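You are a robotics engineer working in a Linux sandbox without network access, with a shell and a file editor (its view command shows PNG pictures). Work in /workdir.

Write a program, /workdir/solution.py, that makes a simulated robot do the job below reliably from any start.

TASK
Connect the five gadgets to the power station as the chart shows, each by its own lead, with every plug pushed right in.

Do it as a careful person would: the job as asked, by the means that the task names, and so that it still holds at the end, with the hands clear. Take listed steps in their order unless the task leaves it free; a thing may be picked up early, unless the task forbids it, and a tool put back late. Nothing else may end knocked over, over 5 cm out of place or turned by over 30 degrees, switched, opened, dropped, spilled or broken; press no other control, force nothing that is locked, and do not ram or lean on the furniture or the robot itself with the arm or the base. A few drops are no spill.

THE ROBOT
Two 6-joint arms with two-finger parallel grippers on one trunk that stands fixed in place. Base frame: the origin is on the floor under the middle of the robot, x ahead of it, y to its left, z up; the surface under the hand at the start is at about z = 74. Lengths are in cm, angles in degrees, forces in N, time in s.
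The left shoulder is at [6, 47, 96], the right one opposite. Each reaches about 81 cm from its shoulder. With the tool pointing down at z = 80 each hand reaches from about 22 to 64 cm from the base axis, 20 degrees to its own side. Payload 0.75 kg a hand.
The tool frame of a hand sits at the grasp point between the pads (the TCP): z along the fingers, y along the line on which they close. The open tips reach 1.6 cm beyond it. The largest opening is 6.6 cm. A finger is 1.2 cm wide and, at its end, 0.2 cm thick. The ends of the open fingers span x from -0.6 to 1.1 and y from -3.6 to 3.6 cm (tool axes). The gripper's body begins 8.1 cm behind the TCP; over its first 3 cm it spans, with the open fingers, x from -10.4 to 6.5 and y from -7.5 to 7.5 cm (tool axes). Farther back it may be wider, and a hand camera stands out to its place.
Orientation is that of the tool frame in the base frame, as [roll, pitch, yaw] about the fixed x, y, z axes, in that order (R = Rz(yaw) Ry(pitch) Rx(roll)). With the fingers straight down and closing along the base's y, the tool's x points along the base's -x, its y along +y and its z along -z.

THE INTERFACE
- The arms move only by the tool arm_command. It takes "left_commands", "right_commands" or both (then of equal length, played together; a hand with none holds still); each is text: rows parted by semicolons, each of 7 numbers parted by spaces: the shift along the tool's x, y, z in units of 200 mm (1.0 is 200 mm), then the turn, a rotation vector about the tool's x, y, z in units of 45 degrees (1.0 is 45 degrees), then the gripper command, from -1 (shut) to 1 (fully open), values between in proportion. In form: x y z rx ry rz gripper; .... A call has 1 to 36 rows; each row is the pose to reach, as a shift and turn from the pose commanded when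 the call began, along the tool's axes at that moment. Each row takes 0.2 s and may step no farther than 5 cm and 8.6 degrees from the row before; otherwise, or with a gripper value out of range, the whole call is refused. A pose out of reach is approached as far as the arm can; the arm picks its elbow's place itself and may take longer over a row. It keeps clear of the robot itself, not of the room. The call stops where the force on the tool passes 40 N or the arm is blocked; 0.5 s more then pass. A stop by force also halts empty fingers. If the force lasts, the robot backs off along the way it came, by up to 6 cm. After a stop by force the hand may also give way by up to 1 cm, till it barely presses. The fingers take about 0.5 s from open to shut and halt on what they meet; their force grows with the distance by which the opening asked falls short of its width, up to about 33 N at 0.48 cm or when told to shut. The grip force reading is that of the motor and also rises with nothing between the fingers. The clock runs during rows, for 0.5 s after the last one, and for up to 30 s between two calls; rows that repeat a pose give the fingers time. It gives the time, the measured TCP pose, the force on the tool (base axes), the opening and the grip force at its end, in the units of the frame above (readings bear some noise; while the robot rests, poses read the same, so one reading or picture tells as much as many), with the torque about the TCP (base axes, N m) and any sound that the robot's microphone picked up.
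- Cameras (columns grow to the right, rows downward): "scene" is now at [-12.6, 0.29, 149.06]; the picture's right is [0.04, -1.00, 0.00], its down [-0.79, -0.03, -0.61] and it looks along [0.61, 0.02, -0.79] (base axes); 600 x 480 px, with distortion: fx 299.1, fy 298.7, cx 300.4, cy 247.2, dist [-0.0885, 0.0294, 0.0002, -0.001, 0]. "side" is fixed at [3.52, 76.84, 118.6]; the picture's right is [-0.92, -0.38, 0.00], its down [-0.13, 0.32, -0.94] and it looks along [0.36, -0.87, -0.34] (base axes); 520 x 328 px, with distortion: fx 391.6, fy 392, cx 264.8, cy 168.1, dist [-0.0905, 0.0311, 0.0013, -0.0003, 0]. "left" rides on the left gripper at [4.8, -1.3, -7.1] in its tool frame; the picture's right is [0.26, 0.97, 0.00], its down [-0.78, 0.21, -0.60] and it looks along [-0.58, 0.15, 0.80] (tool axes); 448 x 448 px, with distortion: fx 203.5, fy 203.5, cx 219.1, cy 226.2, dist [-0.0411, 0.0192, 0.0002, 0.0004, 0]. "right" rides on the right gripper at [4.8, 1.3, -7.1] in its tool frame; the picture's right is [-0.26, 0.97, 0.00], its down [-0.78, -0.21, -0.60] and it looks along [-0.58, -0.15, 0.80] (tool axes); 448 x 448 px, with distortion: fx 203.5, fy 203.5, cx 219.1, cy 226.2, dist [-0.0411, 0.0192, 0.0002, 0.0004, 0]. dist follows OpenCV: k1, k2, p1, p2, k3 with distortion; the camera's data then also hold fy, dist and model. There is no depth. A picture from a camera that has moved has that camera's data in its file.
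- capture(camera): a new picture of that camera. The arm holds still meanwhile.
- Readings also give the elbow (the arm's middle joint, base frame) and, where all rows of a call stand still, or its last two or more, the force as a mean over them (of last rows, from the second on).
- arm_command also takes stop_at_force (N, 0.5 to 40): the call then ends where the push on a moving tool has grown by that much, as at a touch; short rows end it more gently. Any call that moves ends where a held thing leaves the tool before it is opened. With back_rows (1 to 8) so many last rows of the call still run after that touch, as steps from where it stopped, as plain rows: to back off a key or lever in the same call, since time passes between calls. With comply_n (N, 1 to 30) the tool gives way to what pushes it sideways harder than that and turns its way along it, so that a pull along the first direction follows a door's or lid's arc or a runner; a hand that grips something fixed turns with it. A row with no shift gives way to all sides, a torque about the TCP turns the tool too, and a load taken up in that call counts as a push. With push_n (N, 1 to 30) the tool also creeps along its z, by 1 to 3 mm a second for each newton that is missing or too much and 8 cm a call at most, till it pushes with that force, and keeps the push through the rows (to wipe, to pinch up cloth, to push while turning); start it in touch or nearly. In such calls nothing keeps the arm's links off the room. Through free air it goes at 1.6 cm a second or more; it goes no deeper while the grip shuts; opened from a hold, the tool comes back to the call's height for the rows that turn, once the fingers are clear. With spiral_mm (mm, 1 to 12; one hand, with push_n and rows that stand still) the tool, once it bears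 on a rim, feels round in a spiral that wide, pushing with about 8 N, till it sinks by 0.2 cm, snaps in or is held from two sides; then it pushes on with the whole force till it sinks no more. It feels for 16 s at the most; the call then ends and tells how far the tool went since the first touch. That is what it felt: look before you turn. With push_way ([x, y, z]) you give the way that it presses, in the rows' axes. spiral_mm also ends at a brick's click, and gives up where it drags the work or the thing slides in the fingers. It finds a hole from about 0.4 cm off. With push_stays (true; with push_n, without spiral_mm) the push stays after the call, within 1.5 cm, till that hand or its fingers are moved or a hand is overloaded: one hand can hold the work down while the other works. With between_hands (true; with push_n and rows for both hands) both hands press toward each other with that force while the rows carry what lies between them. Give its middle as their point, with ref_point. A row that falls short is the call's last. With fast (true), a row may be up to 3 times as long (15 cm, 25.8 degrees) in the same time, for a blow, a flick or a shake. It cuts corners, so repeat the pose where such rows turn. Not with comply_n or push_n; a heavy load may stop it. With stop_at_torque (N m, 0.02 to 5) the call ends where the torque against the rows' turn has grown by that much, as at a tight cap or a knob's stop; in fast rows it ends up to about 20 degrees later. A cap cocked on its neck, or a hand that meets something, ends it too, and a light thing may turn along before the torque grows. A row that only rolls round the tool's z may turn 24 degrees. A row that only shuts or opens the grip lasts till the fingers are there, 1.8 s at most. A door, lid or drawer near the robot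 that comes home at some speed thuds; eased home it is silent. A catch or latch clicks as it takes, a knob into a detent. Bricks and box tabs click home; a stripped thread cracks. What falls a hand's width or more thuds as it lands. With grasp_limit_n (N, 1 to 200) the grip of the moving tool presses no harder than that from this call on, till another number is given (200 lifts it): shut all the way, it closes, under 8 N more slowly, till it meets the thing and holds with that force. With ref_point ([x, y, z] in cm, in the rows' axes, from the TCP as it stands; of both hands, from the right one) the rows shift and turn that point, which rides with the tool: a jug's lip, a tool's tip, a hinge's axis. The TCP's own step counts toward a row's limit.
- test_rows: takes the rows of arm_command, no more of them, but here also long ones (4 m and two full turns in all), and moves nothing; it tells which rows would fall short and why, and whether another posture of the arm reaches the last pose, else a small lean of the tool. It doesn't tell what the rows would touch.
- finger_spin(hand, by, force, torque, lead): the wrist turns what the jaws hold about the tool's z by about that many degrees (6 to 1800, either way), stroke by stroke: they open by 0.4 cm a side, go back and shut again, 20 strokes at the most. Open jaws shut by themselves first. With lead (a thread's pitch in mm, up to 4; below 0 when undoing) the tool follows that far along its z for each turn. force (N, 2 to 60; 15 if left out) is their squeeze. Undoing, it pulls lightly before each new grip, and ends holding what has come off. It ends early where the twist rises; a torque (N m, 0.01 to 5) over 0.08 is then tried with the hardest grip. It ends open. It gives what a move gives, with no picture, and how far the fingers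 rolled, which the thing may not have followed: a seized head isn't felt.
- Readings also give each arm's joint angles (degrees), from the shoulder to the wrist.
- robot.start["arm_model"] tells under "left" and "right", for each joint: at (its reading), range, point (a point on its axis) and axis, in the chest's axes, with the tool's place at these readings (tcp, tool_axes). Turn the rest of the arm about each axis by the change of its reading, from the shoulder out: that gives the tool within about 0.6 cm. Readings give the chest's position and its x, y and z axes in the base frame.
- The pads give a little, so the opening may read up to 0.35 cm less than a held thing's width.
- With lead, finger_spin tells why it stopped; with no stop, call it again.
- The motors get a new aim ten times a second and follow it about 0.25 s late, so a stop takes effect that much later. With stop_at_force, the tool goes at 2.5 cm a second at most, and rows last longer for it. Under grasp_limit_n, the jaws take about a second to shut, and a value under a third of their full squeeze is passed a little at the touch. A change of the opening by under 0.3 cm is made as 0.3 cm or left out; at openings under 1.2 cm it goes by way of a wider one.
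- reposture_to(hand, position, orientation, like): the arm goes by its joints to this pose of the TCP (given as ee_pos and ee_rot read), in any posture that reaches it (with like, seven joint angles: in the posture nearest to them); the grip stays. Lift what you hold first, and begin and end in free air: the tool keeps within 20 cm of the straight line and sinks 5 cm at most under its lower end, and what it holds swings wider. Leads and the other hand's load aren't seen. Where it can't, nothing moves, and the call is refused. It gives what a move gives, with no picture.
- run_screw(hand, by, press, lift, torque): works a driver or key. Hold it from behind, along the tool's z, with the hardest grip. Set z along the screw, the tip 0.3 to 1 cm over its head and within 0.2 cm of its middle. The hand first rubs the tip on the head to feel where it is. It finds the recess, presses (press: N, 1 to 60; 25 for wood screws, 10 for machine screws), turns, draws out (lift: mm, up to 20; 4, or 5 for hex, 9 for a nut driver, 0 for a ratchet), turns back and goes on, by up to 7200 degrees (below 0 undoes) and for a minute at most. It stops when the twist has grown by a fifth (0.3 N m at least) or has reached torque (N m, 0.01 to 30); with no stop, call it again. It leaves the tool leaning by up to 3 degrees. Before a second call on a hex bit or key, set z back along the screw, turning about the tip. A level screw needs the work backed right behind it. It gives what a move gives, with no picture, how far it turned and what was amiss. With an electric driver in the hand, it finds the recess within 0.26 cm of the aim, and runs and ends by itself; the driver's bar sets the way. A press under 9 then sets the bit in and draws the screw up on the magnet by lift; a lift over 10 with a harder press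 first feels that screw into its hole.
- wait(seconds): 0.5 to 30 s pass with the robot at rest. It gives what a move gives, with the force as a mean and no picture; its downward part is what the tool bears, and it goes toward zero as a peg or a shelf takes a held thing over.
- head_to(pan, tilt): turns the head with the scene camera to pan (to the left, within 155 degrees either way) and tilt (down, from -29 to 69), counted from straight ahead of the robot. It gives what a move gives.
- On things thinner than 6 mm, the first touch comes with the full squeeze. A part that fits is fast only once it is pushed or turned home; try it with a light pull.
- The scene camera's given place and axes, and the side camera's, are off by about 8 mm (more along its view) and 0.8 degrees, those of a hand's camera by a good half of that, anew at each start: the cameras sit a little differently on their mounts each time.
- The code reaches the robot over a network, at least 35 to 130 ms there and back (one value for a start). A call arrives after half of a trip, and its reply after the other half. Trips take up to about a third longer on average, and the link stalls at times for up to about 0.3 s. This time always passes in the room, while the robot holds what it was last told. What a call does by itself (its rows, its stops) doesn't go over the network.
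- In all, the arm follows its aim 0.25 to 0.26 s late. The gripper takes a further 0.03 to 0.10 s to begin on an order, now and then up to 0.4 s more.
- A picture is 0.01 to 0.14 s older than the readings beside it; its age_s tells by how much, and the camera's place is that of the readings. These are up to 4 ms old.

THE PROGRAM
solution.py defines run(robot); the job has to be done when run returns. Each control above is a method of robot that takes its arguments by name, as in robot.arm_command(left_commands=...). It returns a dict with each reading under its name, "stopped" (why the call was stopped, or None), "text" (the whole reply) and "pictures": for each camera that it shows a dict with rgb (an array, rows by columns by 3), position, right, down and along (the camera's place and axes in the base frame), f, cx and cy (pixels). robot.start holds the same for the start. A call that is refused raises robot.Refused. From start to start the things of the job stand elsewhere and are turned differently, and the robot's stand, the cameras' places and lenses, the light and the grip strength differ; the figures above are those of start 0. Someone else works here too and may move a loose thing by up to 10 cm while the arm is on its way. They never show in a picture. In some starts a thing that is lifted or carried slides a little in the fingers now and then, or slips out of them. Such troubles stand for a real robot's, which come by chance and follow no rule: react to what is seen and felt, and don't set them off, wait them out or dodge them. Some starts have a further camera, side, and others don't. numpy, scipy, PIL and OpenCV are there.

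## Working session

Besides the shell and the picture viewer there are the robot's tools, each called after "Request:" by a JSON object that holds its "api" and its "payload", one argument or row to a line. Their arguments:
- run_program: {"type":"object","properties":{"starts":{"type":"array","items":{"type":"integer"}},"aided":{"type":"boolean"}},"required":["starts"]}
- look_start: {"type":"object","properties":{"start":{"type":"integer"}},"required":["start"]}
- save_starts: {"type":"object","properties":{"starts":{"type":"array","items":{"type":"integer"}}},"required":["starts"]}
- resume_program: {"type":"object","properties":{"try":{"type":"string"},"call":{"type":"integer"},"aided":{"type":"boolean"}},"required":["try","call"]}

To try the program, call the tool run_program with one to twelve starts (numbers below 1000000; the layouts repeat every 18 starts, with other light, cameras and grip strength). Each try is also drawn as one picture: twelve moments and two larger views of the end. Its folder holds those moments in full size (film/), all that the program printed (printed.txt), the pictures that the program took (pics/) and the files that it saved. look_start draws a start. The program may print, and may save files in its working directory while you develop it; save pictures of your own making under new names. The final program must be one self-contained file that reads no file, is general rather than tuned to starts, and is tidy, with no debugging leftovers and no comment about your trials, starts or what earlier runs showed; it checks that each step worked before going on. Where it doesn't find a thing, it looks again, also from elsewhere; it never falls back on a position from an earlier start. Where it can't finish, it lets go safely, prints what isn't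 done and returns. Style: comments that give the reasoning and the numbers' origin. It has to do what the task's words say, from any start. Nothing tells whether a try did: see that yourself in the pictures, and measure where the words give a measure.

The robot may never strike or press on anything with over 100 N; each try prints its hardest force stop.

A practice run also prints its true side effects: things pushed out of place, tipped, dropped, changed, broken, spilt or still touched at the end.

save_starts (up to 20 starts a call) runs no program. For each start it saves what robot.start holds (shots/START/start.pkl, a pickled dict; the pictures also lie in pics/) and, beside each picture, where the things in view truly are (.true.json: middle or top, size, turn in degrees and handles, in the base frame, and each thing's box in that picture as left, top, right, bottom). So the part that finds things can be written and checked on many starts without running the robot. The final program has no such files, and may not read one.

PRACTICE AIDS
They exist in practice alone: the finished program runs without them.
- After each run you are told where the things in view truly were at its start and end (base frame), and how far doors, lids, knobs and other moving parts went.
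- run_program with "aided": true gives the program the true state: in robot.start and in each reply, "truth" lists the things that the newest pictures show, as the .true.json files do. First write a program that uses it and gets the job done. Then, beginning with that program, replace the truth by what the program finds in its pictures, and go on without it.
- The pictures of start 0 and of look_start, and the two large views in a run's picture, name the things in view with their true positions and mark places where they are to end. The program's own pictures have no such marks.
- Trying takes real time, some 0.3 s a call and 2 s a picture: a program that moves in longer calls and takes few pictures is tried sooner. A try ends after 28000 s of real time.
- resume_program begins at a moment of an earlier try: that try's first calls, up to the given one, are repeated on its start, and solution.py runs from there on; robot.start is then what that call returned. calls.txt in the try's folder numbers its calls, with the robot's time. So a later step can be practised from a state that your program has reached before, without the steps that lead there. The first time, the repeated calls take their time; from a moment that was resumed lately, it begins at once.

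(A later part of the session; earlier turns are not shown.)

```bash
cd /workdir && cat src/a_geom.py src/b_things.py src/c_view.py
```

```text
"""Connects five gadgets to the power station as the chart shows.

Lengths are in cm, forces in N and angles in degrees, except in rotation vectors.
Unless said otherwise, places are in the frame of the board that carries everything:
origin in the middle of its top, x away from the robot, y to the left, z up.
"""
import contextlib
import itertools

import cv2
import numpy as np
from scipy.optimize import least_squares, linear_sum_assignment
from scipy.spatial.transform import Rotation

X, Y, Z = AXES = np.eye(3)


class Setback(Exception):
    """A step did not work; it can be tried again after a fresh look."""


# ------------------------------------------------------------------ geometry

def unit(v):
    v = np.asarray(v, float)
    return v / np.maximum(np.linalg.norm(v, axis=-1, keepdims=True), 1e-9)


def norm(v):
    return float(np.linalg.norm(v))


def turn(vector):
    return Rotation.from_rotvec(vector).as_matrix()


def about(axis, degrees):
    return turn(axis * np.radians(degrees))


def pose(axes=AXES, place=(0, 0, 0)):
    T = np.eye(4)
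    T[:3, :3], T[:3, 3] = axes, place
    return T


def at(x, y, z):
    return pose(AXES, (x, y, z))


def inv(T):
    return pose(T[:3, :3].T, -T[:3, :3].T @ T[:3, 3])


def apply(T, points):
    return np.asarray(points, float) @ T[:3, :3].T + T[:3, 3]


def moved(T, step):
    """T shifted by step[:3] and turned about its own origin by step[3:]."""
    return pose(turn(step[3:]) @ T[:3, :3], T[:3, 3] + step[:3])


def by(x, y, z):
    """A step that only shifts."""
    return np.array([x, y, z, 0, 0, 0.0])


def step_to(A, B):
    """The step that moves pose A to pose B."""
    return np.r_[B[:3, 3] - A[:3, 3], Rotation.from_matrix(B[:3, :3] @ A[:3, :3].T).as_rotvec()]


def squared_up(axes):
    u, _, v = np.linalg.svd(np.asarray(axes, float))
    return u @ v


def heading(T):
    return float(np.degrees(np.arctan2(T[1, 0], T[0, 0])))


def hand_axes(tilt, yaw=0.0):
    """Fingers down, closing across the heading yaw, their tips tilted towards it."""
    return about(Z, yaw) @ about(Y, -tilt) @ np.diag([-1.0, 1.0, -1.0])


def spread(shift, degrees, lever=(0, 0, 0), axes=AXES):
    """Covariance of a step, from deviations along and about the given axes.

    lever leads from the point about which the thing may turn to its origin.
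    """
    sigma = np.r_[np.broadcast_to(shift, 3), np.radians(np.broadcast_to(degrees, 3))]
    A = np.eye(6)
    A[:3, 3:] = np.cross(AXES, lever).T
    A = A @ np.kron(np.eye(2), axes) * np.maximum(sigma, 1e-4)
    return A @ A.T


# ---------------------------------------------------------------- the things
# All sizes were measured on the kit, by fitting its edges in many pictures at once.

# An edge is sought as a step in a weighted sum of log R, G, B that is larger inside the
# thing than around it. Weights that sum to about zero are blind to shadows.
LIGHT = np.ones(3) / 3
CONTRAST = {
    'blue': (-.7, 0, .7), 'orange': (.9, 0, -.7), 'green': (-1, 1, 0), 'pink': (.4, -1.1, .7),
    'grey': (-.9, 0, .7), 'dark': (-.6, -.2, .2), 'wood': (1, 0, -1), 'glass': (-.6, .1, .6),
    'yellow': (.5, .5, -1), 'black': (-.9, 0, .5), 'purple': (0, -.8, .8),
    'red': (.7, -.9, 0), 'white': (-.3, 0, .9)}

BOARD_HALF = (20.0, 37.0)
BOARD_THICKNESS = 0.9
TABLE_Z = 74.0              # in the base frame, from the robot's description

# The housings stand in cradles that are open to the front: x and y of the middle of the
# front face, (depth, width, height), edge radius, colour, and the plug that they take.
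HOUSINGS = {
    'station': (7.95, 3.0, (11.0, 21.0, 8.45), 0.49, 'dark', 'wide'),
    'speaker': (13.35, 30.55, (5.5, 9.0, 7.52), 0.75, 'blue', 'flat'),
    'clock': (14.35, 20.05, (4.5, 7.78, 7.52), 0.63, 'orange', 'flat'),
    'fan': (12.85, -12.95, (6.0, 6.63, 4.58), 0.69, 'green', 'barrel'),
    'night light': (12.25, -22.45, (6.6, 6.66, 4.69), 0.61, 'pink', 'barrel'),
    'battery': (8.85, -31.95, (10.0, 6.86, 4.08), 0.72, 'grey', 'flat')}
TOPS = {'fan': 10.2, 'night light': 9.2}    # with the head and the dome on them
PORT_PITCH, PORT_Z, SOCKET_Z = 3.8, 3.2, 2.2

LEADS = ('red', 'yellow', 'black', 'white', 'purple')
CORD_LENGTH = 37.5
# A plug's frame: origin in the middle of its body, x towards its nose, y across its width.
BODY_LENGTH, SLEEVE_LENGTH, SLEEVE_RADII = 2.6, 0.9, (0.32, 0.24)
# kind: body (width, height, edge radius), nose (length, width, height, edge radius),
# and the opening that the gripper reads when it holds the body.
PLUGS = {
    'wide': ((1.7, 0.9, 0.3), (0.9, 1.2, 0.45, 0.03), 1.59),
    'flat': ((1.3, 0.8, 0.25), (0.7, 0.83, 0.26, 0.12), 1.19),
    'barrel': ((1.2, 1.2, 0.45), (1.0, 0.55, 0.55, 0.27), 1.08)}

# One finger in the tool frame, y counted outward from its pad; triangulated from the hand's
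# camera at several openings. First its outline as (from, to, inward, samples), then two
# convex hulls that cover it.
FINGER_EDGES = (((0.55, 0.22, 1.28), (1.32, 1.56, -2.2), (-1, -0.3, -0.3), 12),
                ((0.19, 0.17, 1.57), (-0.32, 0.15, 1.56), (0, 1, -1), 3),
                ((-0.66, 0.15, 1.28), (-2.41, 0.56, -4.85), (0, 1, 0), 16))
FINGER_HULLS = (
    np.array([[0.48, 0.15, 1.6], [-0.58, 0.05, 1.6], [0.48, 0, 1.6], [-2.5, 0.55, -5.2],
              [1.55, 1.9, -3.2], [1.9, 0.6, -5.2]]),
    np.array([[1.55, 1.9, -3.2], [1.7, 2.8, -3.6], [1.9, 3.4, -4.3], [2.0, 3.6, -5.2],
              [2.2, 4.6, -8.0], [1.9, 0.5, -5.2], [-2.5, 0.5, -5.2], [-2.5, 0.9, -8.1],
              [1.9, 0.8, -8.1]]))
# The face of the gripper's body that is nearest the fingers, from the robot's description.
PALM = np.array(list(itertools.product(np.linspace(-10.4, 6.5, 7), np.linspace(-7.5, 7.5, 7), [-8.1])))
FINGERTIP = np.array([0, 0, 1.6])
# The corners with which an upright and a tilted finger meet the board, found by touching it.
TOES = np.array([[0, 0, 1.6], [0.9, 0, 1.3]])
WRIST = np.array([0, 0, -20.0])
TRUNK_SHADOW = 22           # the trunk hides the table from the head up to this x in the base frame
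FULL_OPENING = 6.6


def line(a, b, inward, contrast, count):
    """Samples of an edge, one a row: point, direction, inward direction, contrast."""
    a, b = np.asarray(a, float), np.asarray(b, float)
    rest = np.r_[unit(b - a), inward, contrast]
    return np.c_[np.linspace(a, b, count), np.tile(rest, (count, 1))]


def rectangle(middle, u, v, contrast, count):
    """The edges of a flat rectangle with half sides u and v, short of its corners."""
    return np.vstack([line(middle + s * a - 0.6 * b, middle + s * a + 0.6 * b, -s * unit(a),
                           contrast, count) for a, b in ((u, v), (v, u)) for s in (1, -1)])


def outline(middle, size, radius, eye, contrast, spacing=0.45, most=7):
    """The silhouette of a box with rounded edges, as seen from eye."""
    core = np.maximum(np.asarray(size) / 2 - radius, 1e-3)
    edges = []
    for k, sa, sb in itertools.product(range(3), (1, -1), (1, -1)):
        a, b = (k + 1) % 3, (k + 2) % 3
        p = middle + sa * core[a] * AXES[a] + sb * core[b] * AXES[b]
        out = unit((p - eye)[a] * AXES[b] - (p - eye)[b] * AXES[a])
        if out[a] * sa * out[b] * sb >= 0:
            out = out * np.sign(out[a] * sa + out[b] * sb)
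            reach = 0.85 * core[k] * AXES[k]
            count = int(np.clip(2 * core[k] / spacing, 2, most))
            edges.append(line(p + radius * out - reach, p + radius * out + reach, -out,
                              contrast, count))
    return np.vstack(edges)


def corner_arcs(size, radius, eye, contrast, count=16):
    """The parts of that silhouette that run round the box's corners."""
    first = unit(np.cross(eye, X + 0.01 * Y))
    out = np.array([about(unit(eye), 360 * (k + 0.5) / count) @ first for k in range(count)])
    points = np.sign(out) * (np.asarray(size) / 2 - radius) + radius * out
    return np.c_[points, np.cross(unit(eye), out), -out, np.tile(contrast, (count, 1))]


def placed(edges, T):
    R = T[:3, :3].T
    return np.c_[apply(T, edges[:, :3]), edges[:, 3:6] @ R, edges[:, 6:9] @ R, edges[:, 9:]]


def crossings(eye, points, middle, size):
    """Whether each ray from eye through a point meets a box, and if so before the point."""
    ray = points - eye
    ray = np.where(np.abs(ray) < 1e-6, 1e-6, ray)
    a, b = (middle - size / 2 - eye) / ray, (middle + size / 2 - eye) / ray
    enter, leave = np.minimum(a, b).max(1), np.maximum(a, b).min(1)
    meets = (enter < leave) & (enter > 0)
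    return meets, meets & (enter < 0.97)


class Housing:
    """The station or a gadget. Its frame has its origin at the foot of its front face."""

    def __init__(self, name):
        x, y, size, self.radius, self.colour, self.kind = HOUSINGS[name]
        self.name, self.pose, self.size = name, at(x, y, 0), np.array(size)
        self.middle, self.top = self.size * (0.5, 0, 0.5), TOPS.get(name, size[2])

    def mouth(self, port=3):
        """A socket's place. Port 1 is the leftmost; a gadget's one socket is in the middle."""
        return np.array([0, (3 - port) * PORT_PITCH, PORT_Z if self.kind == 'wide' else SOCKET_Z])

    def edges(self, eye):
        edges = [outline(self.middle, self.size, self.radius, eye, CONTRAST[self.colour],
                         most=14 if self.kind == 'wide' else 7)]
        if self.name == 'clock':        # its display
            edges.append(rectangle(5.4 * Z, 3.156 * Y, 1.532 * Z, CONTRAST['glass'], 5))
        if norm(eye) > 50:              # from so far, a socket is no more than a pixel or two
            return np.vstack(edges)
        if self.kind == 'wide':         # each port is a dark hole in a light frame
            for port in range(1, 6):
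                edges += [rectangle(self.mouth(port), 1.305 * Y, 0.853 * Z, 0.7 * LIGHT, 4),
                          rectangle(self.mouth(port), 0.655 * Y, 0.26 * Z, -0.7 * LIGHT, 3)]
        elif self.kind == 'flat':
            edges.append(rectangle(self.mouth(), 0.433 * Y, 0.153 * Z, -0.7 * LIGHT, 3))
        else:
            rim = np.array([about(X, a) @ Y for a in range(0, 360, 30)])
            edges.append(np.c_[self.mouth() + 0.282 * rim, np.cross(rim, X), -rim,
                               np.tile(-0.7 * LIGHT, (len(rim), 1))])
        return np.vstack(edges)


class Kit:
    """The board with the housings on it."""

    def __init__(self):
        self.housings = [Housing(name) for name in HOUSINGS]
        self.station, *self.gadgets = self.housings

    def hides(self, eye, points, margin=-0.45):
        """Which points lie behind a housing, or with a margin above zero, near its outline."""
        hidden = np.zeros(len(points), bool)
        for housing in self.housings:
            local = inv(housing.pose)
            hidden |= crossings(apply(local, eye), apply(local, points), housing.middle,
                                housing.size + 2 * margin)[1 if margin < 0 else 0]
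        return hidden

    def edges(self, eye):
        (dx, dy), wood = BOARD_HALF, CONTRAST['wood']
        edges = [line((-18, s * dy, 0), (12, s * dy, 0), -s * Y, wood, 12) for s in (1, -1)]
        edges.append(line((-dx, -35, 0), (-dx, 35, 0), X, wood, 20))
        edges += [placed(h.edges(apply(inv(h.pose), eye)), h.pose) for h in self.housings]
        edges = np.vstack(edges)
        return edges[~self.hides(eye, edges[:, :3])]

    def clear_of(self, tool, opening):
        """Whether a hand keeps 0.4 cm off every housing."""
        fingers = np.vstack(FINGER_HULLS) + opening / 2 * Y
        hand = np.vstack([PALM, fingers, fingers * (1, -1, 1)])
        for housing in self.housings:
            points = apply(inv(housing.pose) @ tool, hand)
            over = np.all(np.abs(points - housing.middle)[:, :2] < housing.size[:2] / 2 + 0.4, 1)
            if np.any(points[over, 2] < housing.top + 0.4):
                return False
        return True


def finger_edges(opening):
    edges = []
    for mirror in ((1, 1, 1), (1, -1, 1)):
        for a, b, inward, count in FINGER_EDGES:
            a, b = (a + opening / 2 * Y) * mirror, (b + opening / 2 * Y) * mirror
            edges.append(line(a, b, np.multiply(inward, mirror), -LIGHT, count))
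    return np.vstack(edges)


def plug_edges(kind, colour, eye, with_nose=True):
    """A plug's silhouette: body, the cord's tapering sleeve, and the metal nose."""
    (width, height, radius), nose, _ = PLUGS[kind]
    size, contrast = np.array([BODY_LENGTH, width, height]), CONTRAST[colour]
    body = np.vstack([outline(np.zeros(3), size, radius, eye, contrast, spacing=0.2, most=9),
                      corner_arcs(size, radius, eye, contrast)])
    root, end = -BODY_LENGTH / 2 * X, -(BODY_LENGTH / 2 + SLEEVE_LENGTH) * X
    sleeve_box = (root + end) / 2, np.array([SLEEVE_LENGTH, 0.66, 0.66])
    body = body[~crossings(eye, body[:, :3], *sleeve_box)[0]]
    side = unit(np.cross(X, eye))
    rest = [line(root - 0.1 * X + s * SLEEVE_RADII[0] * side, end + s * SLEEVE_RADII[1] * side,
                 -s * side, contrast, 5) for s in (1, -1)]
    middle = (BODY_LENGTH + nose[0]) / 2 * X
    if colour == 'white':       # it makes no edge against its nose
        body = body[~crossings(eye, body[:, :3], middle, np.add(nose[:3], 0.1))[0]]
    if with_nose:
        rest.append(outline(middle, nose[:3], nose[3], eye, CONTRAST['grey'], spacing=0.2))
    rest = np.vstack(rest)
    return np.vstack([body, rest[~crossings(eye, rest[:, :3], np.zeros(3), size + 0.06)[0]]])


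def box_corners(middle, size):
    return middle + np.array(list(itertools.product((-0.5, 0.5), repeat=3))) * size


# ------------------------------------------------------------------ pictures

def sample(image, uv):
    """The image's values at any array of pixel places."""
    uv = np.asarray(uv, np.float32)
    count = uv.size // 2
    table = np.zeros((-(-count // 1024) * 1024, 2), np.float32)
    table[:count] = uv.reshape(-1, 2)
    out = cv2.remap(image, table.reshape(-1, 1024, 2), None, cv2.INTER_LINEAR,
                    borderMode=cv2.BORDER_REPLICATE)
    return out.reshape((-1,) + image.shape[2:])[:count].reshape(uv.shape[:-1] + image.shape[2:])


def camera_pose(picture):
    axes = np.array([picture['right'], picture['down'], picture['along']]).T
    return pose(squared_up(axes), picture['position'])


class Fit:
    """A pose found in a picture, its covariance, and how many edge samples agree with it."""

    def __init__(self, found, cov, agreeing, visible):
        self.pose, self.cov, self.agreeing, self.visible = found, cov, agreeing, visible
        self.share = agreeing / max(visible, 1)


class View:
    """A picture, its camera's pose, and a mask of what the hand hides in it."""

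    def __init__(self, picture):
        self.rgb = np.asarray(picture['rgb'])[:, :, :3]
        self.focal = np.array([picture['f'], picture.get('fy', picture['f'])])
        self.centre = np.array([picture['cx'], picture['cy']])
        self.distortion = np.array(picture.get('dist', np.zeros(5)), float)
        self.given = self.camera = camera_pose(picture)
        # The offset of 20 grey levels keeps the grain of dark parts from making edges.
        self.log = np.log(cv2.GaussianBlur(self.rgb.astype(np.float32), (0, 0), 0.7) + 20)
        self.hidden = np.zeros(self.rgb.shape[:2], np.uint8)

    def project(self, points, limit=9.0):
        """Pixel places of points in the camera's frame."""
        xy = np.clip(points[..., :2] / np.maximum(points[..., 2:], 0.5), -30, 30)
        x, y = xy[..., 0], xy[..., 1]
        k1, k2, p1, p2, k3 = self.distortion
        r2 = np.minimum(x * x + y * y, limit)
        scale = 1 + r2 * (k1 + r2 * (k2 + r2 * k3))
        return np.stack([x * scale + 2 * p1 * x * y + p2 * (r2 + 2 * x * x),
                         y * scale + p1 * (r2 + 2 * y * y) + 2 * p2 * x * y],
                        -1) * self.focal + self.centre

    def pixels(self, points):
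        return self.project(apply(inv(self.camera), points))

    def shows(self, uv):
        inside = np.all((uv > 3) & (uv < np.array(self.hidden.shape[::-1]) - 4), -1)
        return inside & (sample(self.hidden, uv) == 0)

    def hide(self, hull, margin, hidden=1):
        """Masks or unmasks a convex thing, given by its corners in the camera's frame."""
        share = np.linspace(0, 1, 4)[:, None, None, None]
        points = (hull[:, None] + (hull[None] - hull[:, None]) * share).reshape(-1, 3)
        corners = cv2.convexHull(np.round(self.project(points, 1.2)).astype(np.int32))
        cv2.fillConvexPoly(self.hidden, corners, hidden)
        cv2.polylines(self.hidden, [corners], True, hidden, 2 * margin + 1)

    def lay_out(self, model, T):
        """The model's edges at pose T, with their pixel places and inward normals."""
        relative = inv(self.camera) @ T
        edges = model(inv(relative)[:3, 3])
        seen = placed(edges, relative)
        uv = self.project(seen[:, :3])
        along = unit(self.project(seen[:, :3] + 0.02 * seen[:, 3:6]) - uv)
        normal = np.c_[-along[:, 1], along[:, 0]]
        inward = self.project(seen[:, :3] + 0.02 * seen[:, 6:9]) - uv
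        normal *= np.sign(np.sum(normal * inward, 1))[:, None]
        ahead = seen[:, 2] > 2
        return edges[ahead], uv[ahead], normal[ahead]

    def nearest_steps(self, uv, normal, contrast, reach):
        """Offset and height of the best step within reach pixels along each normal."""
        offset = np.arange(-reach - 1.5, reach + 1.6, 0.5)
        strip = sample(self.log, uv[:, None] + offset[None, :, None] * normal[:, None])
        profile = np.einsum('nkc,nc->nk', strip, contrast)
        rise, offset = profile[:, 4:] - profile[:, :-4], offset[2:-2]
        k = 1 + np.argmax((rise * (1 - 0.4 * (offset / reach) ** 2))[:, 1:-1], 1)
        i = np.arange(len(k))
        k = (k + (rise[i, k + 1] > rise[i, k]) * (k < len(offset) - 2)
             - (rise[i, k - 1] > rise[i, k]) * (k > 1))
        a, b, c = rise[i, k - 1], rise[i, k], rise[i, k + 1]
        peak = (b >= a) & (b >= c)
        return offset[k] + 0.25 * (a - c) / np.minimum(a - 2 * b + c, -1e-6) * peak, b * peak

    def fit(self, model, guess, cov, reaches=(4, 3, 2), start=None):
        """Moves a model from its guessed pose onto the picture's edges (a Kalman update).

        Edges are good to about 0.3 pixels, but neighbours err alike, so each counts as 0.7.
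        """
        prior = information = np.linalg.inv(cov)
        step = np.zeros(6) if start is None else step_to(guess, start)
        for reach in reaches:
            edges, uv, normal = self.lay_out(model, moved(guess, step))
            visible = self.shows(uv) if len(uv) else np.zeros(0, bool)
            if visible.sum() < 4:
                return Fit(guess, cov, 0, 0)
            offset, height = self.nearest_steps(uv, normal, edges[:, 9:], reach)
            use = visible & (height > 0.06)
            points, normal = edges[use, :3], normal[use]
            found = uv[use] + offset[use, None] * normal

            def misses(s):
                return np.sum((self.pixels(apply(moved(guess, s), points)) - found) * normal, 1)

            for _ in range(3):
                miss = misses(step)
                J = np.array([(misses(step + 1e-4 * d) - miss) / 1e-4 for d in np.eye(6)]).T
                weight = (np.minimum(height[use] / 0.2, 1) / 0.7) ** 2 / (1 + (4 * miss / reach) ** 2)
                information = prior + J.T @ (J * weight[:, None])
                step = step - np.linalg.solve(information, J.T @ (weight * miss) + prior @ step)
        agreeing = int(np.sum(np.abs(misses(step)) < 0.8))
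        return Fit(moved(guess, step), np.linalg.inv(information), agreeing, int(visible.sum()))

    def search(self, model, guess, cov, tries=4000, keep=4, reaches=(8, 6, 4, 3, 2)):
        """Like fit, for a guess that may be far off: it starts from the best of many poses."""
        edges, uv, normal = self.lay_out(model, guess)
        if len(edges) < 4:
            return Fit(guess, cov, 0, 0)
        steps = np.random.default_rng(0).multivariate_normal(np.zeros(6), cov, tries)
        smooth, scores = cv2.GaussianBlur(self.log, (0, 0), 1.5), []
        arms = edges[:, :3] @ guess[:3, :3].T
        for part in np.array_split(steps, max(tries // 500, 1)):
            points = arms @ turn(part[:, 3:]).transpose(0, 2, 1) + part[:, None, :3]
            uv = self.pixels(points + guess[:3, 3])
            rise = np.sum((sample(smooth, uv + 3 * normal) - sample(smooth, uv - 3 * normal))
                          * edges[:, 9:], -1)
            scores.append(np.sum(np.clip(rise, -0.1, 0.3) * self.shows(uv), 1))
        best = steps[np.argsort(-np.concatenate(scores))[:keep]]
        fits = [self.fit(model, guess, cov, reaches, moved(guess, s)) for s in best]
        return max(fits, key=lambda f: f.agreeing)
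```

```bash
cd /workdir && cat src/d_arm.py
```

```text
# ------------------------------------------------------------------ the arms

JOINTS = [0, 1, 3, 4, 5, 6]     # the third reading is no joint
# Joint stiffness in N m per radian, from how far the tool trails its command under load.
STIFFNESS = np.array([170, 220, 260, 100, 155, 40.0])
# What is fitted for an arm, with its likely size: six joint zero errors (degrees), a shift
# of the shoulder, and a shift of the finger model on the wrist.
ERROR_MEAN = np.r_[np.zeros(9), 0.14, 0, 0.2]
ERROR_SIGMA = np.r_[np.full(6, 3.0), 1.5, 1.5, 1.0, 0.08, 0.08, 0.08]
# Upper arm and forearm add up to 60.6 cm; a nearly straight arm steers poorly.
LONGEST_REACH = 58.5
# The robot keeps upright fingertips beyond this x, as it reads them, and so its hand off its
# body; tilted ones must stay out by a third of the wrist's setback more (from test_rows).
NEAREST_X = 24.8
CARRY_HEIGHT = 8.5              # of the TCP: the fingertips then pass over plugs that are in
TILTS = np.arange(0, 38)        # beyond these, the hand's camera would come near the board


class Arm:
    """One arm, with the calibration that turns its readings into true poses."""

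    def __init__(self, job, side):
        start = job.robot.start
        self.job, self.side, self.sign = job, side, 1 if side == 'left' else -1
        self.model = start['arm_model'][side]
        self.chest = pose(squared_up(np.array(start['chest axes']).T), start['chest position'])
        self.shoulder = apply(self.chest, self.model['point'][1])
        self.errors = ERROR_MEAN.copy()
        self.take_readings(start)
        self.command, self.opening = self.reading, FULL_OPENING
        self.given_mount = self.mount = inv(self.reading) @ camera_pose(start['pictures'][side])
        self.parked = False
        self.plug = self.held = None    # what it holds, and that plug's pose in the tool's frame

    def take_readings(self, reply):
        def read(name):
            return np.array(reply[f'{self.side}_{name}'], float)

        axes = Rotation.from_euler('xyz', read('ee_rot'), degrees=True).as_matrix()
        self.reading = pose(axes, read('ee_pos'))
        self.angles = read('joint angles')[JOINTS]
        self.gap = float(read('finger_gap'))

    # -- kinematics, in the base frame

    def chain(self, angles):
        """The tool's pose, and each joint's axis and a point on it."""
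        T, axes, points = self.chest, [], []
        for k, angle in zip(JOINTS, angles):
            axis, point = unit(self.model['axis'][k]), np.array(self.model['point'][k])
            axes.append(T[:3, :3] @ axis)
            points.append(apply(T, point))
            R = about(axis, angle - self.model['at'][k])
            T = T @ pose(R, point - R @ point)
        tool = pose(squared_up(np.array(self.model['tool_axes']).T), self.model['tcp'])
        return T @ tool, np.array(axes), np.array(points)

    def jacobian(self, angles):
        """The tool's pose, and its step for one degree of each joint."""
        T, axes, points = self.chain(angles)
        return T, np.radians(np.c_[np.cross(axes, T[:3, 3] - points), axes].T)

    def angles_for(self, target):
        angles, scale = self.angles.copy(), np.array([1, 1, 1, 20, 20, 20])
        for _ in range(25):
            T, J = self.jacobian(angles)
            J *= scale[:, None]
            change = np.linalg.solve(J.T @ J + 1e-4 * np.eye(6), J.T @ (step_to(T, target) * scale))
            angles += change / max(1, norm(change) / 20)
            if norm(change) < 0.05:
                break
        return angles

    def correction(self, angles, errors):
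        return at(*errors[6:9]) @ self.chain(angles + errors[:6])[0] @ inv(self.chain(angles)[0])

    def truly(self, reading, angles, errors=None):
        errors = self.errors if errors is None else errors
        return self.correction(angles, errors) @ reading @ at(*errors[9:])

    def give(self, point, force):
        """The step by which a command has to lead for the arm to press so at a tool point."""
        T, axes, points = self.chain(self.angles)
        levers = np.cross(axes, apply(T, point) - points) / 100
        R = self.job.board[:3, :3]
        bend = levers @ (R @ force) / STIFFNESS
        return np.r_[bend @ np.cross(axes, T[:3, 3] - points) @ R, bend @ axes @ R]

    # -- poses in the board's frame

    def tool(self):
        return inv(self.job.board) @ self.truly(self.reading, self.angles)

    def reading_for(self, target):
        wanted = reading = self.job.board @ target @ at(*-self.errors[9:])
        for _ in range(2):
            reading = inv(self.correction(self.angles_for(reading), self.errors)) @ wanted
        return reading

    def to_shoulder(self, wrists):
        return apply(inv(self.job.board), self.shoulder + self.errors[6:9]) - wrists

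    def within_reach(self, target, reach=LONGEST_REACH - 2):
        """The target, drawn level towards the shoulder as far as it has to be."""
        way = self.to_shoulder(apply(target, WRIST))
        return at(*max(norm(way) - reach, 0) * unit(way * (1, 1, 0))) @ target

    def strain(self, places, margin=0.0):
        """The cost of having the fingertips at each place (x, y, z, yaw) with each of TILTS.

        Tilting draws the wrist back and so adds reach, but the pads then cover less of a plug.
        """
        x, y, z, yaw = np.moveaxis(np.asarray(places, float)[..., None], -2, 0)
        length, yaw, tilt = norm(FINGERTIP - WRIST), np.radians(yaw), np.radians(TILTS)
        back = length * np.sin(tilt)
        wrists = np.stack([x - back * np.cos(yaw), y - back * np.sin(yaw),
                           z + length * np.cos(tilt)], -1)
        out = -self.to_shoulder(wrists)
        nearest = NEAREST_X - self.reading_for(pose(hand_axes(15), -10 * X))[0, 3] - 10
        spare = np.minimum(LONGEST_REACH - np.linalg.norm(out, axis=-1),
                           x - 0.35 * back * np.cos(yaw) - nearest) - margin
        # The last joint ends at 175 degrees; tilting adds up to 25 to this estimate of it.
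        twist = np.degrees(np.abs(yaw - np.arctan2(out[..., 1], out[..., 0])))
        cost = np.abs(TILTS - 15) / 15 + np.maximum(3 - spare, 0) ** 2 / 4
        return np.where((spare < 0) | (twist > 150) | (np.abs(yaw) > 3), np.inf, cost)

    # -- moving

    def send(self, commands, opening=None, pace=3.0, rest=1, **options):
        """Plays a path of commanded poses. Tells whether it ran to its end."""
        self.opening = self.opening if opening is None else opening
        grip = np.clip(2 * self.opening / FULL_OPENING - 1, -1, 1)
        path, last = [], self.command
        for command in commands:
            step = step_to(last, command)
            count = int(max(norm(step[:3]) / pace, np.degrees(norm(step[3:])) / 7)) + 1
            path += [moved(last, step * (k + 1) / count) for k in range(count)]
            last = command
        path += [last] * rest
        self.parked = False
        for first in range(0, len(path), 36):
            part = path[first:first + 36]
            rows = [step_to(np.eye(4), inv(self.command) @ T) for T in part]
            text = ';'.join(' '.join(f'{v:.5f}' for v in (*r[:3] / 20, *r[3:] * 4 / np.pi, grip))
                            for r in rows)
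            reply = self.job.call('arm_command', **{f'{self.side}_commands': text}, **options)
            self.take_readings(reply)
            self.command = part[-1]
            if reply['stopped'] or 'out of reach' in reply['text']:
                short = step_to(self.reading, self.command)
                self.command = self.reading     # the robot goes on from where the tool got to
                if reply['stopped'] or norm(short[:3]) > 3 or norm(short[3:]) > 0.1:
                    return False
        return True

    def move(self, *targets, **how):
        """Goes through true poses in free air; the tool may come to rest 1 cm off."""
        if not self.send([self.reading_for(T) for T in targets], **how):
            raise Setback(f'the {self.side} arm was stopped on its way')

    def stepped(self, command, step):
        """A command with a step added that is given in the board's axes."""
        R = self.job.board[:3, :3]
        return moved(command, np.r_[R @ step[:3], R @ step[3:]])

    def shift(self, step, **how):
        return self.send([self.stepped(self.command, step)], **how)

    def nudge(self, target, gain=1.0):
        """Moves on by what is still missing, which takes out sag and friction.

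        Friction holds the shoulder till its command has turned back by over 2 degrees, or 2 cm
        at the tool. So fine moves go down or outward, which both lower the upper arm, and what
        would raise it is left to the other joints, at the price of a slight tilt.
        """
        step = step_to(self.tool(), target) * gain
        J = np.kron(np.eye(2), self.job.board[:3, :3].T) @ self.jacobian(self.angles)[1]
        if np.linalg.solve(J, step)[1] * J[2, 1] > 0:
            J, weight = np.delete(J, 1, 1), np.array([1, 1, 1, 6, 6, 6])
            step = J @ np.linalg.lstsq(J * weight[:, None], step * weight, rcond=None)[0]
        if not self.shift(step):
            raise Setback(f'the {self.side} arm met something')
        self.job.note('nudge', step_to(self.tool(), target) * (1, 1, 1, 57, 57, 57))

    def reach(self, target, within=0.15):
        for _ in range(4):
            self.nudge(target)
            if norm(step_to(self.tool(), target)[:3]) < within:
                break

    def toe_height(self):
        return apply(self.tool(), TOES)[:, 2].min()

    def set_opening(self, opening, **options):
        self.send([], opening, rest=3, **options)

    def touch_down(self):
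        """Presses the fingertips on the board with 9 N. Returns the height that this reads as."""
        down = by(0, 0, -max(self.toe_height(), 0.3)) + self.give(FINGERTIP, -9 * Z)
        if not self.shift(down, pace=0.4, rest=3):
            raise Setback(f'the {self.side} hand met something on the board')
        return self.toe_height()

    def raised(self, tool):
        return self.within_reach(at(0, 0, max(CARRY_HEIGHT - tool[2, 3], 0)) @ tool, LONGEST_REACH)

    def rise(self):
        """Up to carrying height with the fingers as they are: opening would sweep plugs aside."""
        if self.job.board is not None and self.tool()[2, 3] < CARRY_HEIGHT - 2.5:
            self.send([self.reading_for(self.raised(at(-0.5, 0, 0) @ self.tool()))], pace=2)

    def park(self):
        """Out to its own side, clear of the other arm and of the head's view."""
        if not self.parked:
            self.rise()
            place = pose(hand_axes(0), (28, 40 * self.sign, 98))
            self.parked = self.send([place], FULL_OPENING, pace=4)

    # -- seeing

    def look(self):
        view = self.job.picture(self.side)
        view.reading, view.angles, view.gap = view.given @ inv(self.given_mount), self.angles, self.gap
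        self.place_view(view)
        return view

    def place_view(self, view):
        view.tool = inv(self.job.board) @ self.truly(view.reading, view.angles)
        view.camera = view.tool @ self.mount
        self.hide_fingers(view, (1, -1))

    def hide_fingers(self, view, sides):
        view.hidden[:] = 0
        for hull, side in itertools.product(FINGER_HULLS, sides):
            view.hide(apply(inv(self.mount), (hull + view.gap / 2 * Y) * (1, side, 1)), 2)

    def fit_mount(self, views):
        """Finds the camera's true place on the hand from the outline of the fingers."""
        fingers, cov = np.eye(4), spread(0.55, 0.35, lever=-self.given_mount[:3, 3])
        for k, view in enumerate(views):
            view.camera = self.given_mount
            view.hidden[:] = 0
            model = lambda eye, gap=view.gap: finger_edges(gap)
            found = view.fit(model, fingers, cov) if k else view.search(model, fingers, cov, 12000)
            if found.share < 0.6:
                return False
            fingers, cov = found.pose, found.cov
        self.mount = inv(fingers) @ self.given_mount
        return True

    def fit_errors(self, views):
        """Fits the errors to the cameras' poses that the board's edges gave.

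        Returns each view's misfit in units of what the model leaves, 0.08 cm and 0.3 degrees.
        """
        scale = np.r_[np.full(3, 1 / 0.08), np.full(3, 1 / np.radians(0.3))]

        def misfits(errors):
            return np.array([step_to(self.truly(v.reading, v.angles, errors) @ self.mount,
                                     self.job.board @ v.measured) * scale for v in views])

        def residuals(errors):
            miss = misfits(errors)
            size = np.linalg.norm(miss, axis=1, keepdims=True)
            soft = miss / (1 + (size / 3) ** 2) ** 0.3      # one wrong view must not rule
            return np.r_[soft.ravel(), (errors - ERROR_MEAN) / ERROR_SIGMA]

        self.errors = least_squares(residuals, self.errors, x_scale=ERROR_SIGMA, max_nfev=20).x
        return np.linalg.norm(misfits(self.errors), axis=1)
```

```bash
cd /workdir && cat src/e_plugs.py src/f_plug.py src/f2_chart.py
```

```text
# ------------------------------------------------------------- finding plugs

# (log R/G, log B/G) of each lead less that of the board's wood. Taken against the wood,
# these hardly change with the light or a camera's colour cast.
HUES = {'red': (0.87, 0.27), 'yellow': (-0.01, -0.9), 'purple': (0.16, 1.08),
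        'black': (-0.2, 0.39), 'white': (-0.2, 0.39)}


def ramp(value, zero, one):
    return np.clip((value - zero) / (one - zero), 0, 1)


def on_board(points, margin=0.0):
    return np.all(np.abs(points[..., :2]) < np.array(BOARD_HALF) - margin, -1)


class Colours:
    """How much each pixel of a view looks like each lead, from 0 to 1."""

    def __init__(self, view, kit):
        self.view = view
        height, width = view.hidden.shape
        uv = np.stack(np.meshgrid(np.arange(width), np.arange(height)), -1).astype(np.float32)
        lens = np.array([[view.focal[0], 0, view.centre[0]], [0, view.focal[1], view.centre[1]],
                         [0, 0, 1]])
        xy = cv2.undistortPoints(uv.reshape(-1, 1, 2), lens, view.distortion).reshape(-1, 2)
        rays, eye = np.c_[xy, np.ones(len(xy))] @ view.camera[:3, :3].T, view.camera[:3, 3]
        ground = eye + rays * (eye[2] / np.maximum(-rays[:, 2:], 1e-3))
        free = (on_board(ground, -14) & (ground[:, 0] < 13) & ~kit.hides(eye, ground, 0.4)
                & (view.hidden.ravel() == 0))
        self.ground, self.free = ground.reshape(height, width, 3), free.reshape(height, width)
        wood = self.free & on_board(self.ground, 0.3)
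        log = np.log(cv2.GaussianBlur(view.rgb.astype(np.float32), (0, 0), 0.7) + 6)
        hue = log[..., ::2] - log[..., 1:2]
        self.hue = hue - (np.median(hue[wood], 0) if wood.sum() > 500 else (0.22, -0.4))
        # Black and white differ in brightness alone: against their surroundings, black is
        # about 1.1 darker in log G and white 0.35 brighter. The grey table has their hue.
        grey = np.clip(40 * log[..., 1], 0, 255).astype(np.uint8)
        window = 2 * int(np.clip(2.5 * view.focal[0] / eye[2], 8, 50)) + 1
        grey[~self.free] = np.median(grey[self.free]) if self.free.any() else 0
        self.lighter = log[..., 1] - cv2.medianBlur(grey, window) / 40
        self.wood, self.maps = wood, {}

    def of(self, colour):
        if colour not in self.maps:
            hue = np.array(HUES[colour], np.float32)
            share = self.hue @ hue / (hue @ hue)
            aside = np.linalg.norm(self.hue - np.clip(share, -0.5, 2)[..., None] * hue, axis=-1)
            likeness = ramp(share, 0.2, 0.75)
            if colour == 'black':       # its sides mirror the wood, but are darker than shadows
                likeness = ramp(np.minimum(share, 1) - 0.8 * self.lighter, 0.6, 1.1)
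                likeness *= ramp(self.lighter + 0.2 * ~self.wood, -0.2, -0.45)
            elif colour == 'white':
                likeness *= ramp(self.lighter - 0.45 * ~self.wood, -0.4, -0.2)
                # Where purple blurs into wood, the mixture is grey too.
                likeness *= ramp(cv2.dilate(self.hue[..., 1], np.ones((5, 5))), 0.7, 0.55)
            likeness *= ramp(aside / np.maximum(share, 1), 0.32, 0.16)
            self.maps[colour] = (likeness * self.free).astype(np.float32)
        return self.maps[colour]

    def from_above(self, image, middle, half, per_cm, height=0.5):
        """The image laid onto a level plane, and the place of each of its cells."""
        steps = np.arange(-half, half + 1e-6, 1 / per_cm)
        cells = np.stack(np.meshgrid(middle[0] + steps, middle[1] + steps, [height],
                                     indexing='ij'), -1)[:, :, 0]
        ahead = apply(inv(self.view.camera), cells)[..., 2] > 2
        uv = self.view.pixels(cells)
        return sample(image, uv) * (ahead & self.view.shows(uv)), cells

    def all_but(self, colour):
        return np.max([self.of(other) for other in LEADS if other != colour], 0)


def lying(kind, x, y, yaw, on_edge=False):
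    width, height, _ = PLUGS[kind][0]
    return pose(about(Z, yaw) @ about(X, 90 * on_edge), (x, y, (width if on_edge else height) / 2))


def likeness(colours, colour, kind, T, shifts=np.zeros((1, 3))):
    """How well a plug at T, shifted by each of shifts, matches: colour inside, none outside."""
    view, image = colours.view, colours.of(colour)
    eye = apply(inv(T), view.camera[:3, 3])
    edges = placed(plug_edges(kind, colour, eye, False), T)
    gap = max(0.13, 1.1 * norm(eye) / view.focal[0])        # just over a pixel
    cord = apply(T, np.outer([-1.6, -2.0, -2.4, -2.8], X))
    core = apply(T, np.outer([-0.8, -0.3, 0.3, 0.8], X))

    def mean(points):
        return sample(image, view.pixels(points + shifts[:, None])).mean(1)

    border = mean(edges[:, :3] + gap * edges[:, 6:9]) - mean(edges[:, :3] - gap * edges[:, 6:9])
    return 0.7 * border + 0.15 * mean(cord) + 0.15 * mean(core)


class Sighting:
    def __init__(self, kind, found, score):
        self.kind, self.pose, self.score = kind, found, score


def lying_spread(T, shift, yaw):
    """A plug lies flat, give or take a cord under it."""
    return spread((shift, shift, 0.06), (4, 2, yaw), axes=about(Z, heading(T)))


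def sight(colours, colour, kind, on_edge, T):
    """Fits a plug that lies about at T, and scores it from 0 to 1."""
    view = colours.view
    reach = max(0.25 * view.focal[0] / norm((T - view.camera)[:3, 3]), 2)
    found = view.fit(lambda eye: plug_edges(kind, colour, eye), T, lying_spread(T, 0.3, 10), (reach, 2, 2))
    score = 0.7 * likeness(colours, colour, kind, found.pose)[0] + 0.3 * found.share
    # Plugs are rarely on edge; shadows on the grey table can pass for black or white.
    score -= 0.05 * on_edge + 0.2 * (colour in ('black', 'white') and not on_board(T[:3, 3]))
    return Sighting(kind, found.pose, score)


def spot_plugs(colours, colour, kinds, middle, half):
    """For each thick patch of the colour within half of middle, what it may be, best first."""
    view, per_cm = colours.view, 10
    above, cells = colours.from_above(colours.of(colour), middle, half, per_cm)
    patch = (cv2.GaussianBlur(above, (0, 0), 1) > 0.45).astype(np.uint8)
    thickness = cv2.GaussianBlur(cv2.distanceTransform(patch, cv2.DIST_L2, 5), (0, 0), 2) / per_cm
    # What is much thicker than a plug is the table, the floor or the robot's trunk.
    thickness *= cv2.distanceTransform((thickness < 1.3).astype(np.uint8), cv2.DIST_L2, 5) > 3 * per_cm
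    thickness *= thickness > 0.28       # a cord is 0.175 to either side, a plug at least 0.4
    thickness += (thickness > 0) & on_board(cells)      # these are tried first
    patches = []
    for _ in range(6):
        k = np.unravel_index(np.argmax(thickness), thickness.shape)
        if not thickness[k]:
            break
        place = cells[k]
        thickness[np.linalg.norm(cells - place, axis=-1) < 1.4] = 0
        grid = np.arange(-1, 1.01, 0.167)
        shifts = np.array(list(itertools.product(grid, grid, [0])))
        turned = [(likeness(colours, colour, kinds[0], lying(kinds[0], *place[:2], yaw), shifts)
                   .max(), yaw) for yaw in range(-180, 180, 15)]
        sightings = []
        for kind, on_edge in itertools.product(kinds, (False, True)):
            if on_edge and kind == 'barrel':
                continue
            tried = []
            for _, yaw in sorted(turned, reverse=True)[:4]:
                T = lying(kind, *place[:2], yaw, on_edge)
                scores = likeness(colours, colour, kind, T, shifts)
                tried.append((scores.max(), at(*shifts[np.argmax(scores)]) @ T))
            T = max(tried, key=lambda t: t[0])[1]
            ways = [sight(colours, colour, kind, on_edge, pose(about(Z, back) @ T[:3, :3], T[:3, 3]))
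                    for back in (0, 180)]
            sightings.append(max(ways, key=lambda s: s.score))
        patches.append(sorted(sightings, key=lambda s: -s.score))
    patches.sort(key=lambda p: -p[0].score)
    return [p for k, p in enumerate(patches)
            if all(norm(p[0].pose[:3, 3] - q[0].pose[:3, 3]) > 1 for q in patches[:k])]




def match(plugs, patches, least, doubt):
    """Pairs a lead's plugs with patches: each plug with its sighting, if it has one.

    The kinds look much alike, so a sighting may score by doubt less than its patch's best.
    One that is 10 cm or more from the plug's last place loses as much.
    """
    best = [[next(s for s in patch if s.kind == plug.kind) for patch in patches] for plug in plugs]
    gain = np.zeros((len(plugs), len(patches)))
    for i, k in np.ndindex(*gain.shape):
        seen, last = best[i][k], plugs[i].pose
        far = 0 if last is None else min(norm((seen.pose - last)[:2, 3]) / 10, 1)
        if seen.score > max(least + far * doubt / 2, patches[k][0].score - doubt):
            gain[i, k] = seen.score - far * doubt
    return [(plugs[i], best[i][k]) for i, k in zip(*linear_sum_assignment(-gain)) if gain[i, k]]



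def room_map(view, kit, per_cm=4):
    """A function that tells how far places on the board are from cords, plugs and edges.

    From the head a cord is one pixel wide and too pale for its hue to tell, so anything counts
    that stands out from its surroundings by more than the wood's grain does.
    """
    around = np.log(cv2.medianBlur(np.ascontiguousarray(view.rgb), 7).astype(np.float32) + 20)
    change = view.log - cv2.GaussianBlur(around, (0, 0), 0.7)
    marks = np.linalg.norm(change - 0.82 * change.mean(2, keepdims=True), axis=2)
    xs, ys = (np.arange(-half, half, 1 / per_cm) for half in BOARD_HALF)
    cells = np.stack(np.meshgrid(xs, ys, [0.3], indexing='ij'), -1)[:, :, 0]
    uv = view.pixels(cells)
    busy = ((sample(marks, uv) > 0.045) & on_board(cells, 2)) | ~view.shows(uv)
    busy |= kit.hides(view.camera[:3, 3], cells.reshape(-1, 3), 0).reshape(busy.shape)
    room = cv2.distanceTransform((~busy).astype(np.uint8), cv2.DIST_L2, 5) / per_cm
    return lambda points: sample(room, (points[..., ::-1] + BOARD_HALF[::-1]) * per_cm)

# Points along a plug and the first of its cord, which other cords have to keep off.
SPINE = np.array([-2.4, -1.2, 0, 1.2, 2.2])
EASY_SPAN = 34              # ends of a cord that lie farther apart than this pull at each other
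LOOP_MARGIN = 2.5           # by how much a cord's true course may differ from cord_course
FINGER_PLAY = 0.6           # between an open finger and a plug: four times the arm's scatter


class Plug:
    def __init__(self, colour, housing, port=3):
        self.colour, self.kind, self.housing, self.port = colour, housing.kind, housing, port
        self.name = f'{colour} {"wide" if self.kind == "wide" else "small"} plug'
        (self.width, self.height, _), self.nose, self.held_gap = PLUGS[self.kind]
        self.tip = (BODY_LENGTH / 2 + self.nose[0]) * X
        self.finger_room = (0.9, self.width / 2 + FINGER_PLAY + 0.4)    # half length and width
        self.pose = None        # where it was last seen
        self.state = 'loose'    # or 'in' once it has snapped, then 'checked' or 'doubtful'
        self.mate = None        # the lead's other end
        self.setbacks = self.carried = self.set_aside = self.dragged = self.tipped = 0
        self.pushed_again = 0

    @property
    def socket(self):
        return self.housing.pose @ at(*self.housing.mouth(self.port))

    @property
    def home(self):
        return self.socket @ at(-BODY_LENGTH / 2, 0, 0)

    @property
    def place(self):
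        """Its pose for planning, whether or not it has been found."""
        return self.home if self.pose is None else self.pose

    def edges(self, with_nose=True):
        return lambda eye: plug_edges(self.kind, self.colour, eye, with_nose)

    def socket_edges(self, eye):
        """Its housing's edges in its socket's frame."""
        mouth = self.housing.mouth(self.port)
        return placed(self.housing.edges(eye + mouth), at(*-mouth))

    def hide_in(self, view, place, margin=2):
        """Masks the plug at that place, with the first of its cord."""
        relative = inv(view.camera) @ place
        for middle, size in ((0 * X, (BODY_LENGTH, self.width, self.height)),
                             (self.tip - self.nose[0] / 2 * X, self.nose[:3]),
                             (-2 * X, (1.6, 0.6, 0.6))):
            corners = apply(relative, box_corners(middle, size))
            if corners[:, 2].min() > 1:
                view.hide(corners, margin)


def tail(place):
    return apply(place, -(BODY_LENGTH / 2 + SLEEVE_LENGTH) * X)[:2]


def cord_course(a, b):
    """Roughly where a cord comes to lie between plugs at poses a and b.

    It is stiff enough to spread into a parabola that bulges towards the robot.
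    """
    a, b = tail(a), tail(b)
    t = np.linspace(0, 1, 60)[:, None]
    for depth in np.arange(20, 0, -0.5):
        course = a + (b - a) * t - 4 * depth * t * (1 - t) * (1, 0)
        if np.linalg.norm(np.diff(course, axis=0), axis=1).sum() < CORD_LENGTH:
            break
    return course


def outside(course, points):
    """How far points lie outside the loop that a cord forms with the housings; inside is < 0."""
    loop = np.vstack([(20, course[0, 1]), course, (20, course[-1, 1])]).astype(np.float32)
    return -np.array([cv2.pointPolygonTest(loop, tuple(map(float, p[:2])), True) for p in points])


def loop(plug):
    """The course of the plug's cord once both its ends are in."""
    return cord_course(plug.home, plug.mate.home)


def under(course, plug, loose):
    """The loose plugs of other leads that the plug's cord would cover or come close to on that
    course. One that has been set aside already is not moved again for a near thing."""
    return [p for p in loose if p.colour != plug.colour
            and outside(course, [p.pose[:2, 3]])[0] < LOOP_MARGIN - 1.3 * p.set_aside]


def shut_in(plug, loose):
    """Those under the plug's loop that belong outside it."""
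    return [p for p in under(loop(plug), plug, loose) if outside(loop(plug), [tail(p.home)])[0] > 0]


def lead_order(waiting):
    """A plug of each lead, in the order in which to finish the leads.

    A plug that is carried out of another lead's loop hooks that cord and pulls it out of its
    socket. So a loop's place is cleared first, and the lead goes first that needs the least of it.
    """
    order, lying_about = [], waiting
    while waiting:
        first = min(waiting, key=lambda p: (len(shut_in(p, lying_about)), p.mate.state == 'loose',
                                            -p.carried))
        cleared = under(loop(first), first, lying_about)
        waiting = [p for p in waiting if p.colour != first.colour]
        lying_about = [p for p in lying_about if p in waiting and p not in cleared]
        order.append(first)
    return order


def side_of(plug):
    """1 if it lies to the left of its mate, else -1."""
    return np.sign(plug.pose[1, 3] - plug.mate.place[1, 3])


def lead_on(plug):
    """How far its socket is on its own side of its mate; below 0 the ends have to change sides."""
    return (plug.socket[1, 3] - plug.mate.place[1, 3]) * side_of(plug)


def span(plug):
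    return norm(tail(plug.home) - tail(plug.mate.place))


def cords_near(colours, plug):
    """Points at which cords show within 6 cm of a lying plug, in that plug's frame."""
    view, per_cm = colours.view, 5
    hidden = view.hidden.copy()
    plug.hide_in(view, plug.pose, 4)
    others, cells = colours.from_above(colours.all_but(plug.colour), plug.pose[:2, 3], 6, per_cm)
    own, _ = colours.from_above(colours.of(plug.colour), plug.pose[:2, 3], 6, per_cm)
    view.hidden = hidden
    local = apply(inv(level(plug.pose)), cells)[..., :2]
    own *= np.abs(local[..., 1]) > -0.6 - 0.6 * local[..., 0]    # not the cord that leaves it
    marks = np.maximum(others, own) > 0.5
    # The plug's own shadow can pass for black, but only in specks under 2 cm long.
    _, labels, boxes, _ = cv2.connectedComponentsWithStats(cv2.dilate(np.uint8(marks), None))
    return local[marks & (np.hypot(boxes[:, 2] - 2, boxes[:, 3] - 2) > 2 * per_cm)[labels]]


def clearance(cords, middle, half):
    """How far the cords keep outside a rectangle in the plug's frame; below 0 they enter it."""
    return np.max(np.abs(cords - middle) - half, axis=1).min(initial=2.0)


def level(place, height=0.0):
    return pose(about(Z, heading(place)), (*place[:2, 3], height))


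# ----------------------------------------------------------------- the chart

# The card leans back by 30 degrees behind the board. In its frame x points into it, y left
# and z up along it from its foot. Each row, from port 1 down, holds a dark box with the
# port's number, a bar in the lead's colour and a box in the gadget's colour.
CARD_SIZE = (41.4, 31.2)
ROWS = 26.2 - 3.3 * np.arange(5)
PORT_BOX, BAR, GADGET_BOX = (19.6, 12.5), (11.0, -0.8), (-2.2, -19.3)       # from y, to y
BAR_BELOW = 0.75
# Log R, G, B of the inks less those of the paper, as the head's camera sees them.
LEAD_INKS = {'red': (-.33, -.75, -.75), 'yellow': (-.1, -.2, -.58), 'black': (-.9, -.9, -.9),
             'white': (0, 0, 0), 'purple': (-.48, -.6, -.32)}
GADGET_INKS = {'fan': (-.5, -.22, -.36), 'speaker': (-.86, -.56, -.21), 'battery': (-.48, -.45, -.39),
               'night light': (-.07, -.3, -.2), 'clock': (-.06, -.37, -.78)}


def chart_edges(eye):
    width, height = CARD_SIZE
    edges = [line((0, s * width / 2, 12), (0, s * width / 2, height - 1), -s * Y, LIGHT, 10)
             for s in (1, -1)]
    edges.append(line((0, 1 - width / 2, height), (0, width / 2 - 1, height), -Z, LIGHT, 20))
    for z, (left, right) in itertools.product(ROWS, (PORT_BOX, GADGET_BOX)):
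        edges.append(rectangle(np.array([0, (left + right) / 2, z]), (left - right) / 2 * Y,
                               1.3 * Z, -LIGHT, 3))
    return np.vstack(edges)


def read_chart(view):
    """The lead and the gadget of ports 1 to 5, or None if the picture leaves any doubt."""
    card = view.search(chart_edges, pose(about(Y, 30), (24, 0, -BOARD_THICKNESS)),
                       spread((3, 7, 0.3), (0.3, 1, 6)), 40000, 12, (4, 3, 2, 2))
    if card.share < 0.5:
        return None

    def colour(span, z):
        points = np.linspace((0, span[0], z), (0, span[1], z), 40)
        return np.median(sample(view.log, view.pixels(apply(card.pose, points))), 0)

    def names(inks, span, offsets):
        paper = colour(span, ROWS[-1] - 6)
        seen = [np.mean([colour(span, z + dz) for dz in offsets], 0) - paper for z in ROWS]
        ranked = []
        for order in itertools.permutations(inks):
            miss = np.array([inks[name] for name in order]) - seen
            # Blur and shadows change the brightness far more than the hue.
            ranked.append((norm(miss - 0.7 * miss.mean(1, keepdims=True)), order))
        (best, order), (second, _) = sorted(ranked)[:2]
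        return order if best < 0.8 * second else None

    leads, gadgets = names(LEAD_INKS, BAR, [-BAR_BELOW]), names(GADGET_INKS, GADGET_BOX, (0.8, -0.8))
    return list(zip(leads, gadgets)) if leads and gadgets else None
```

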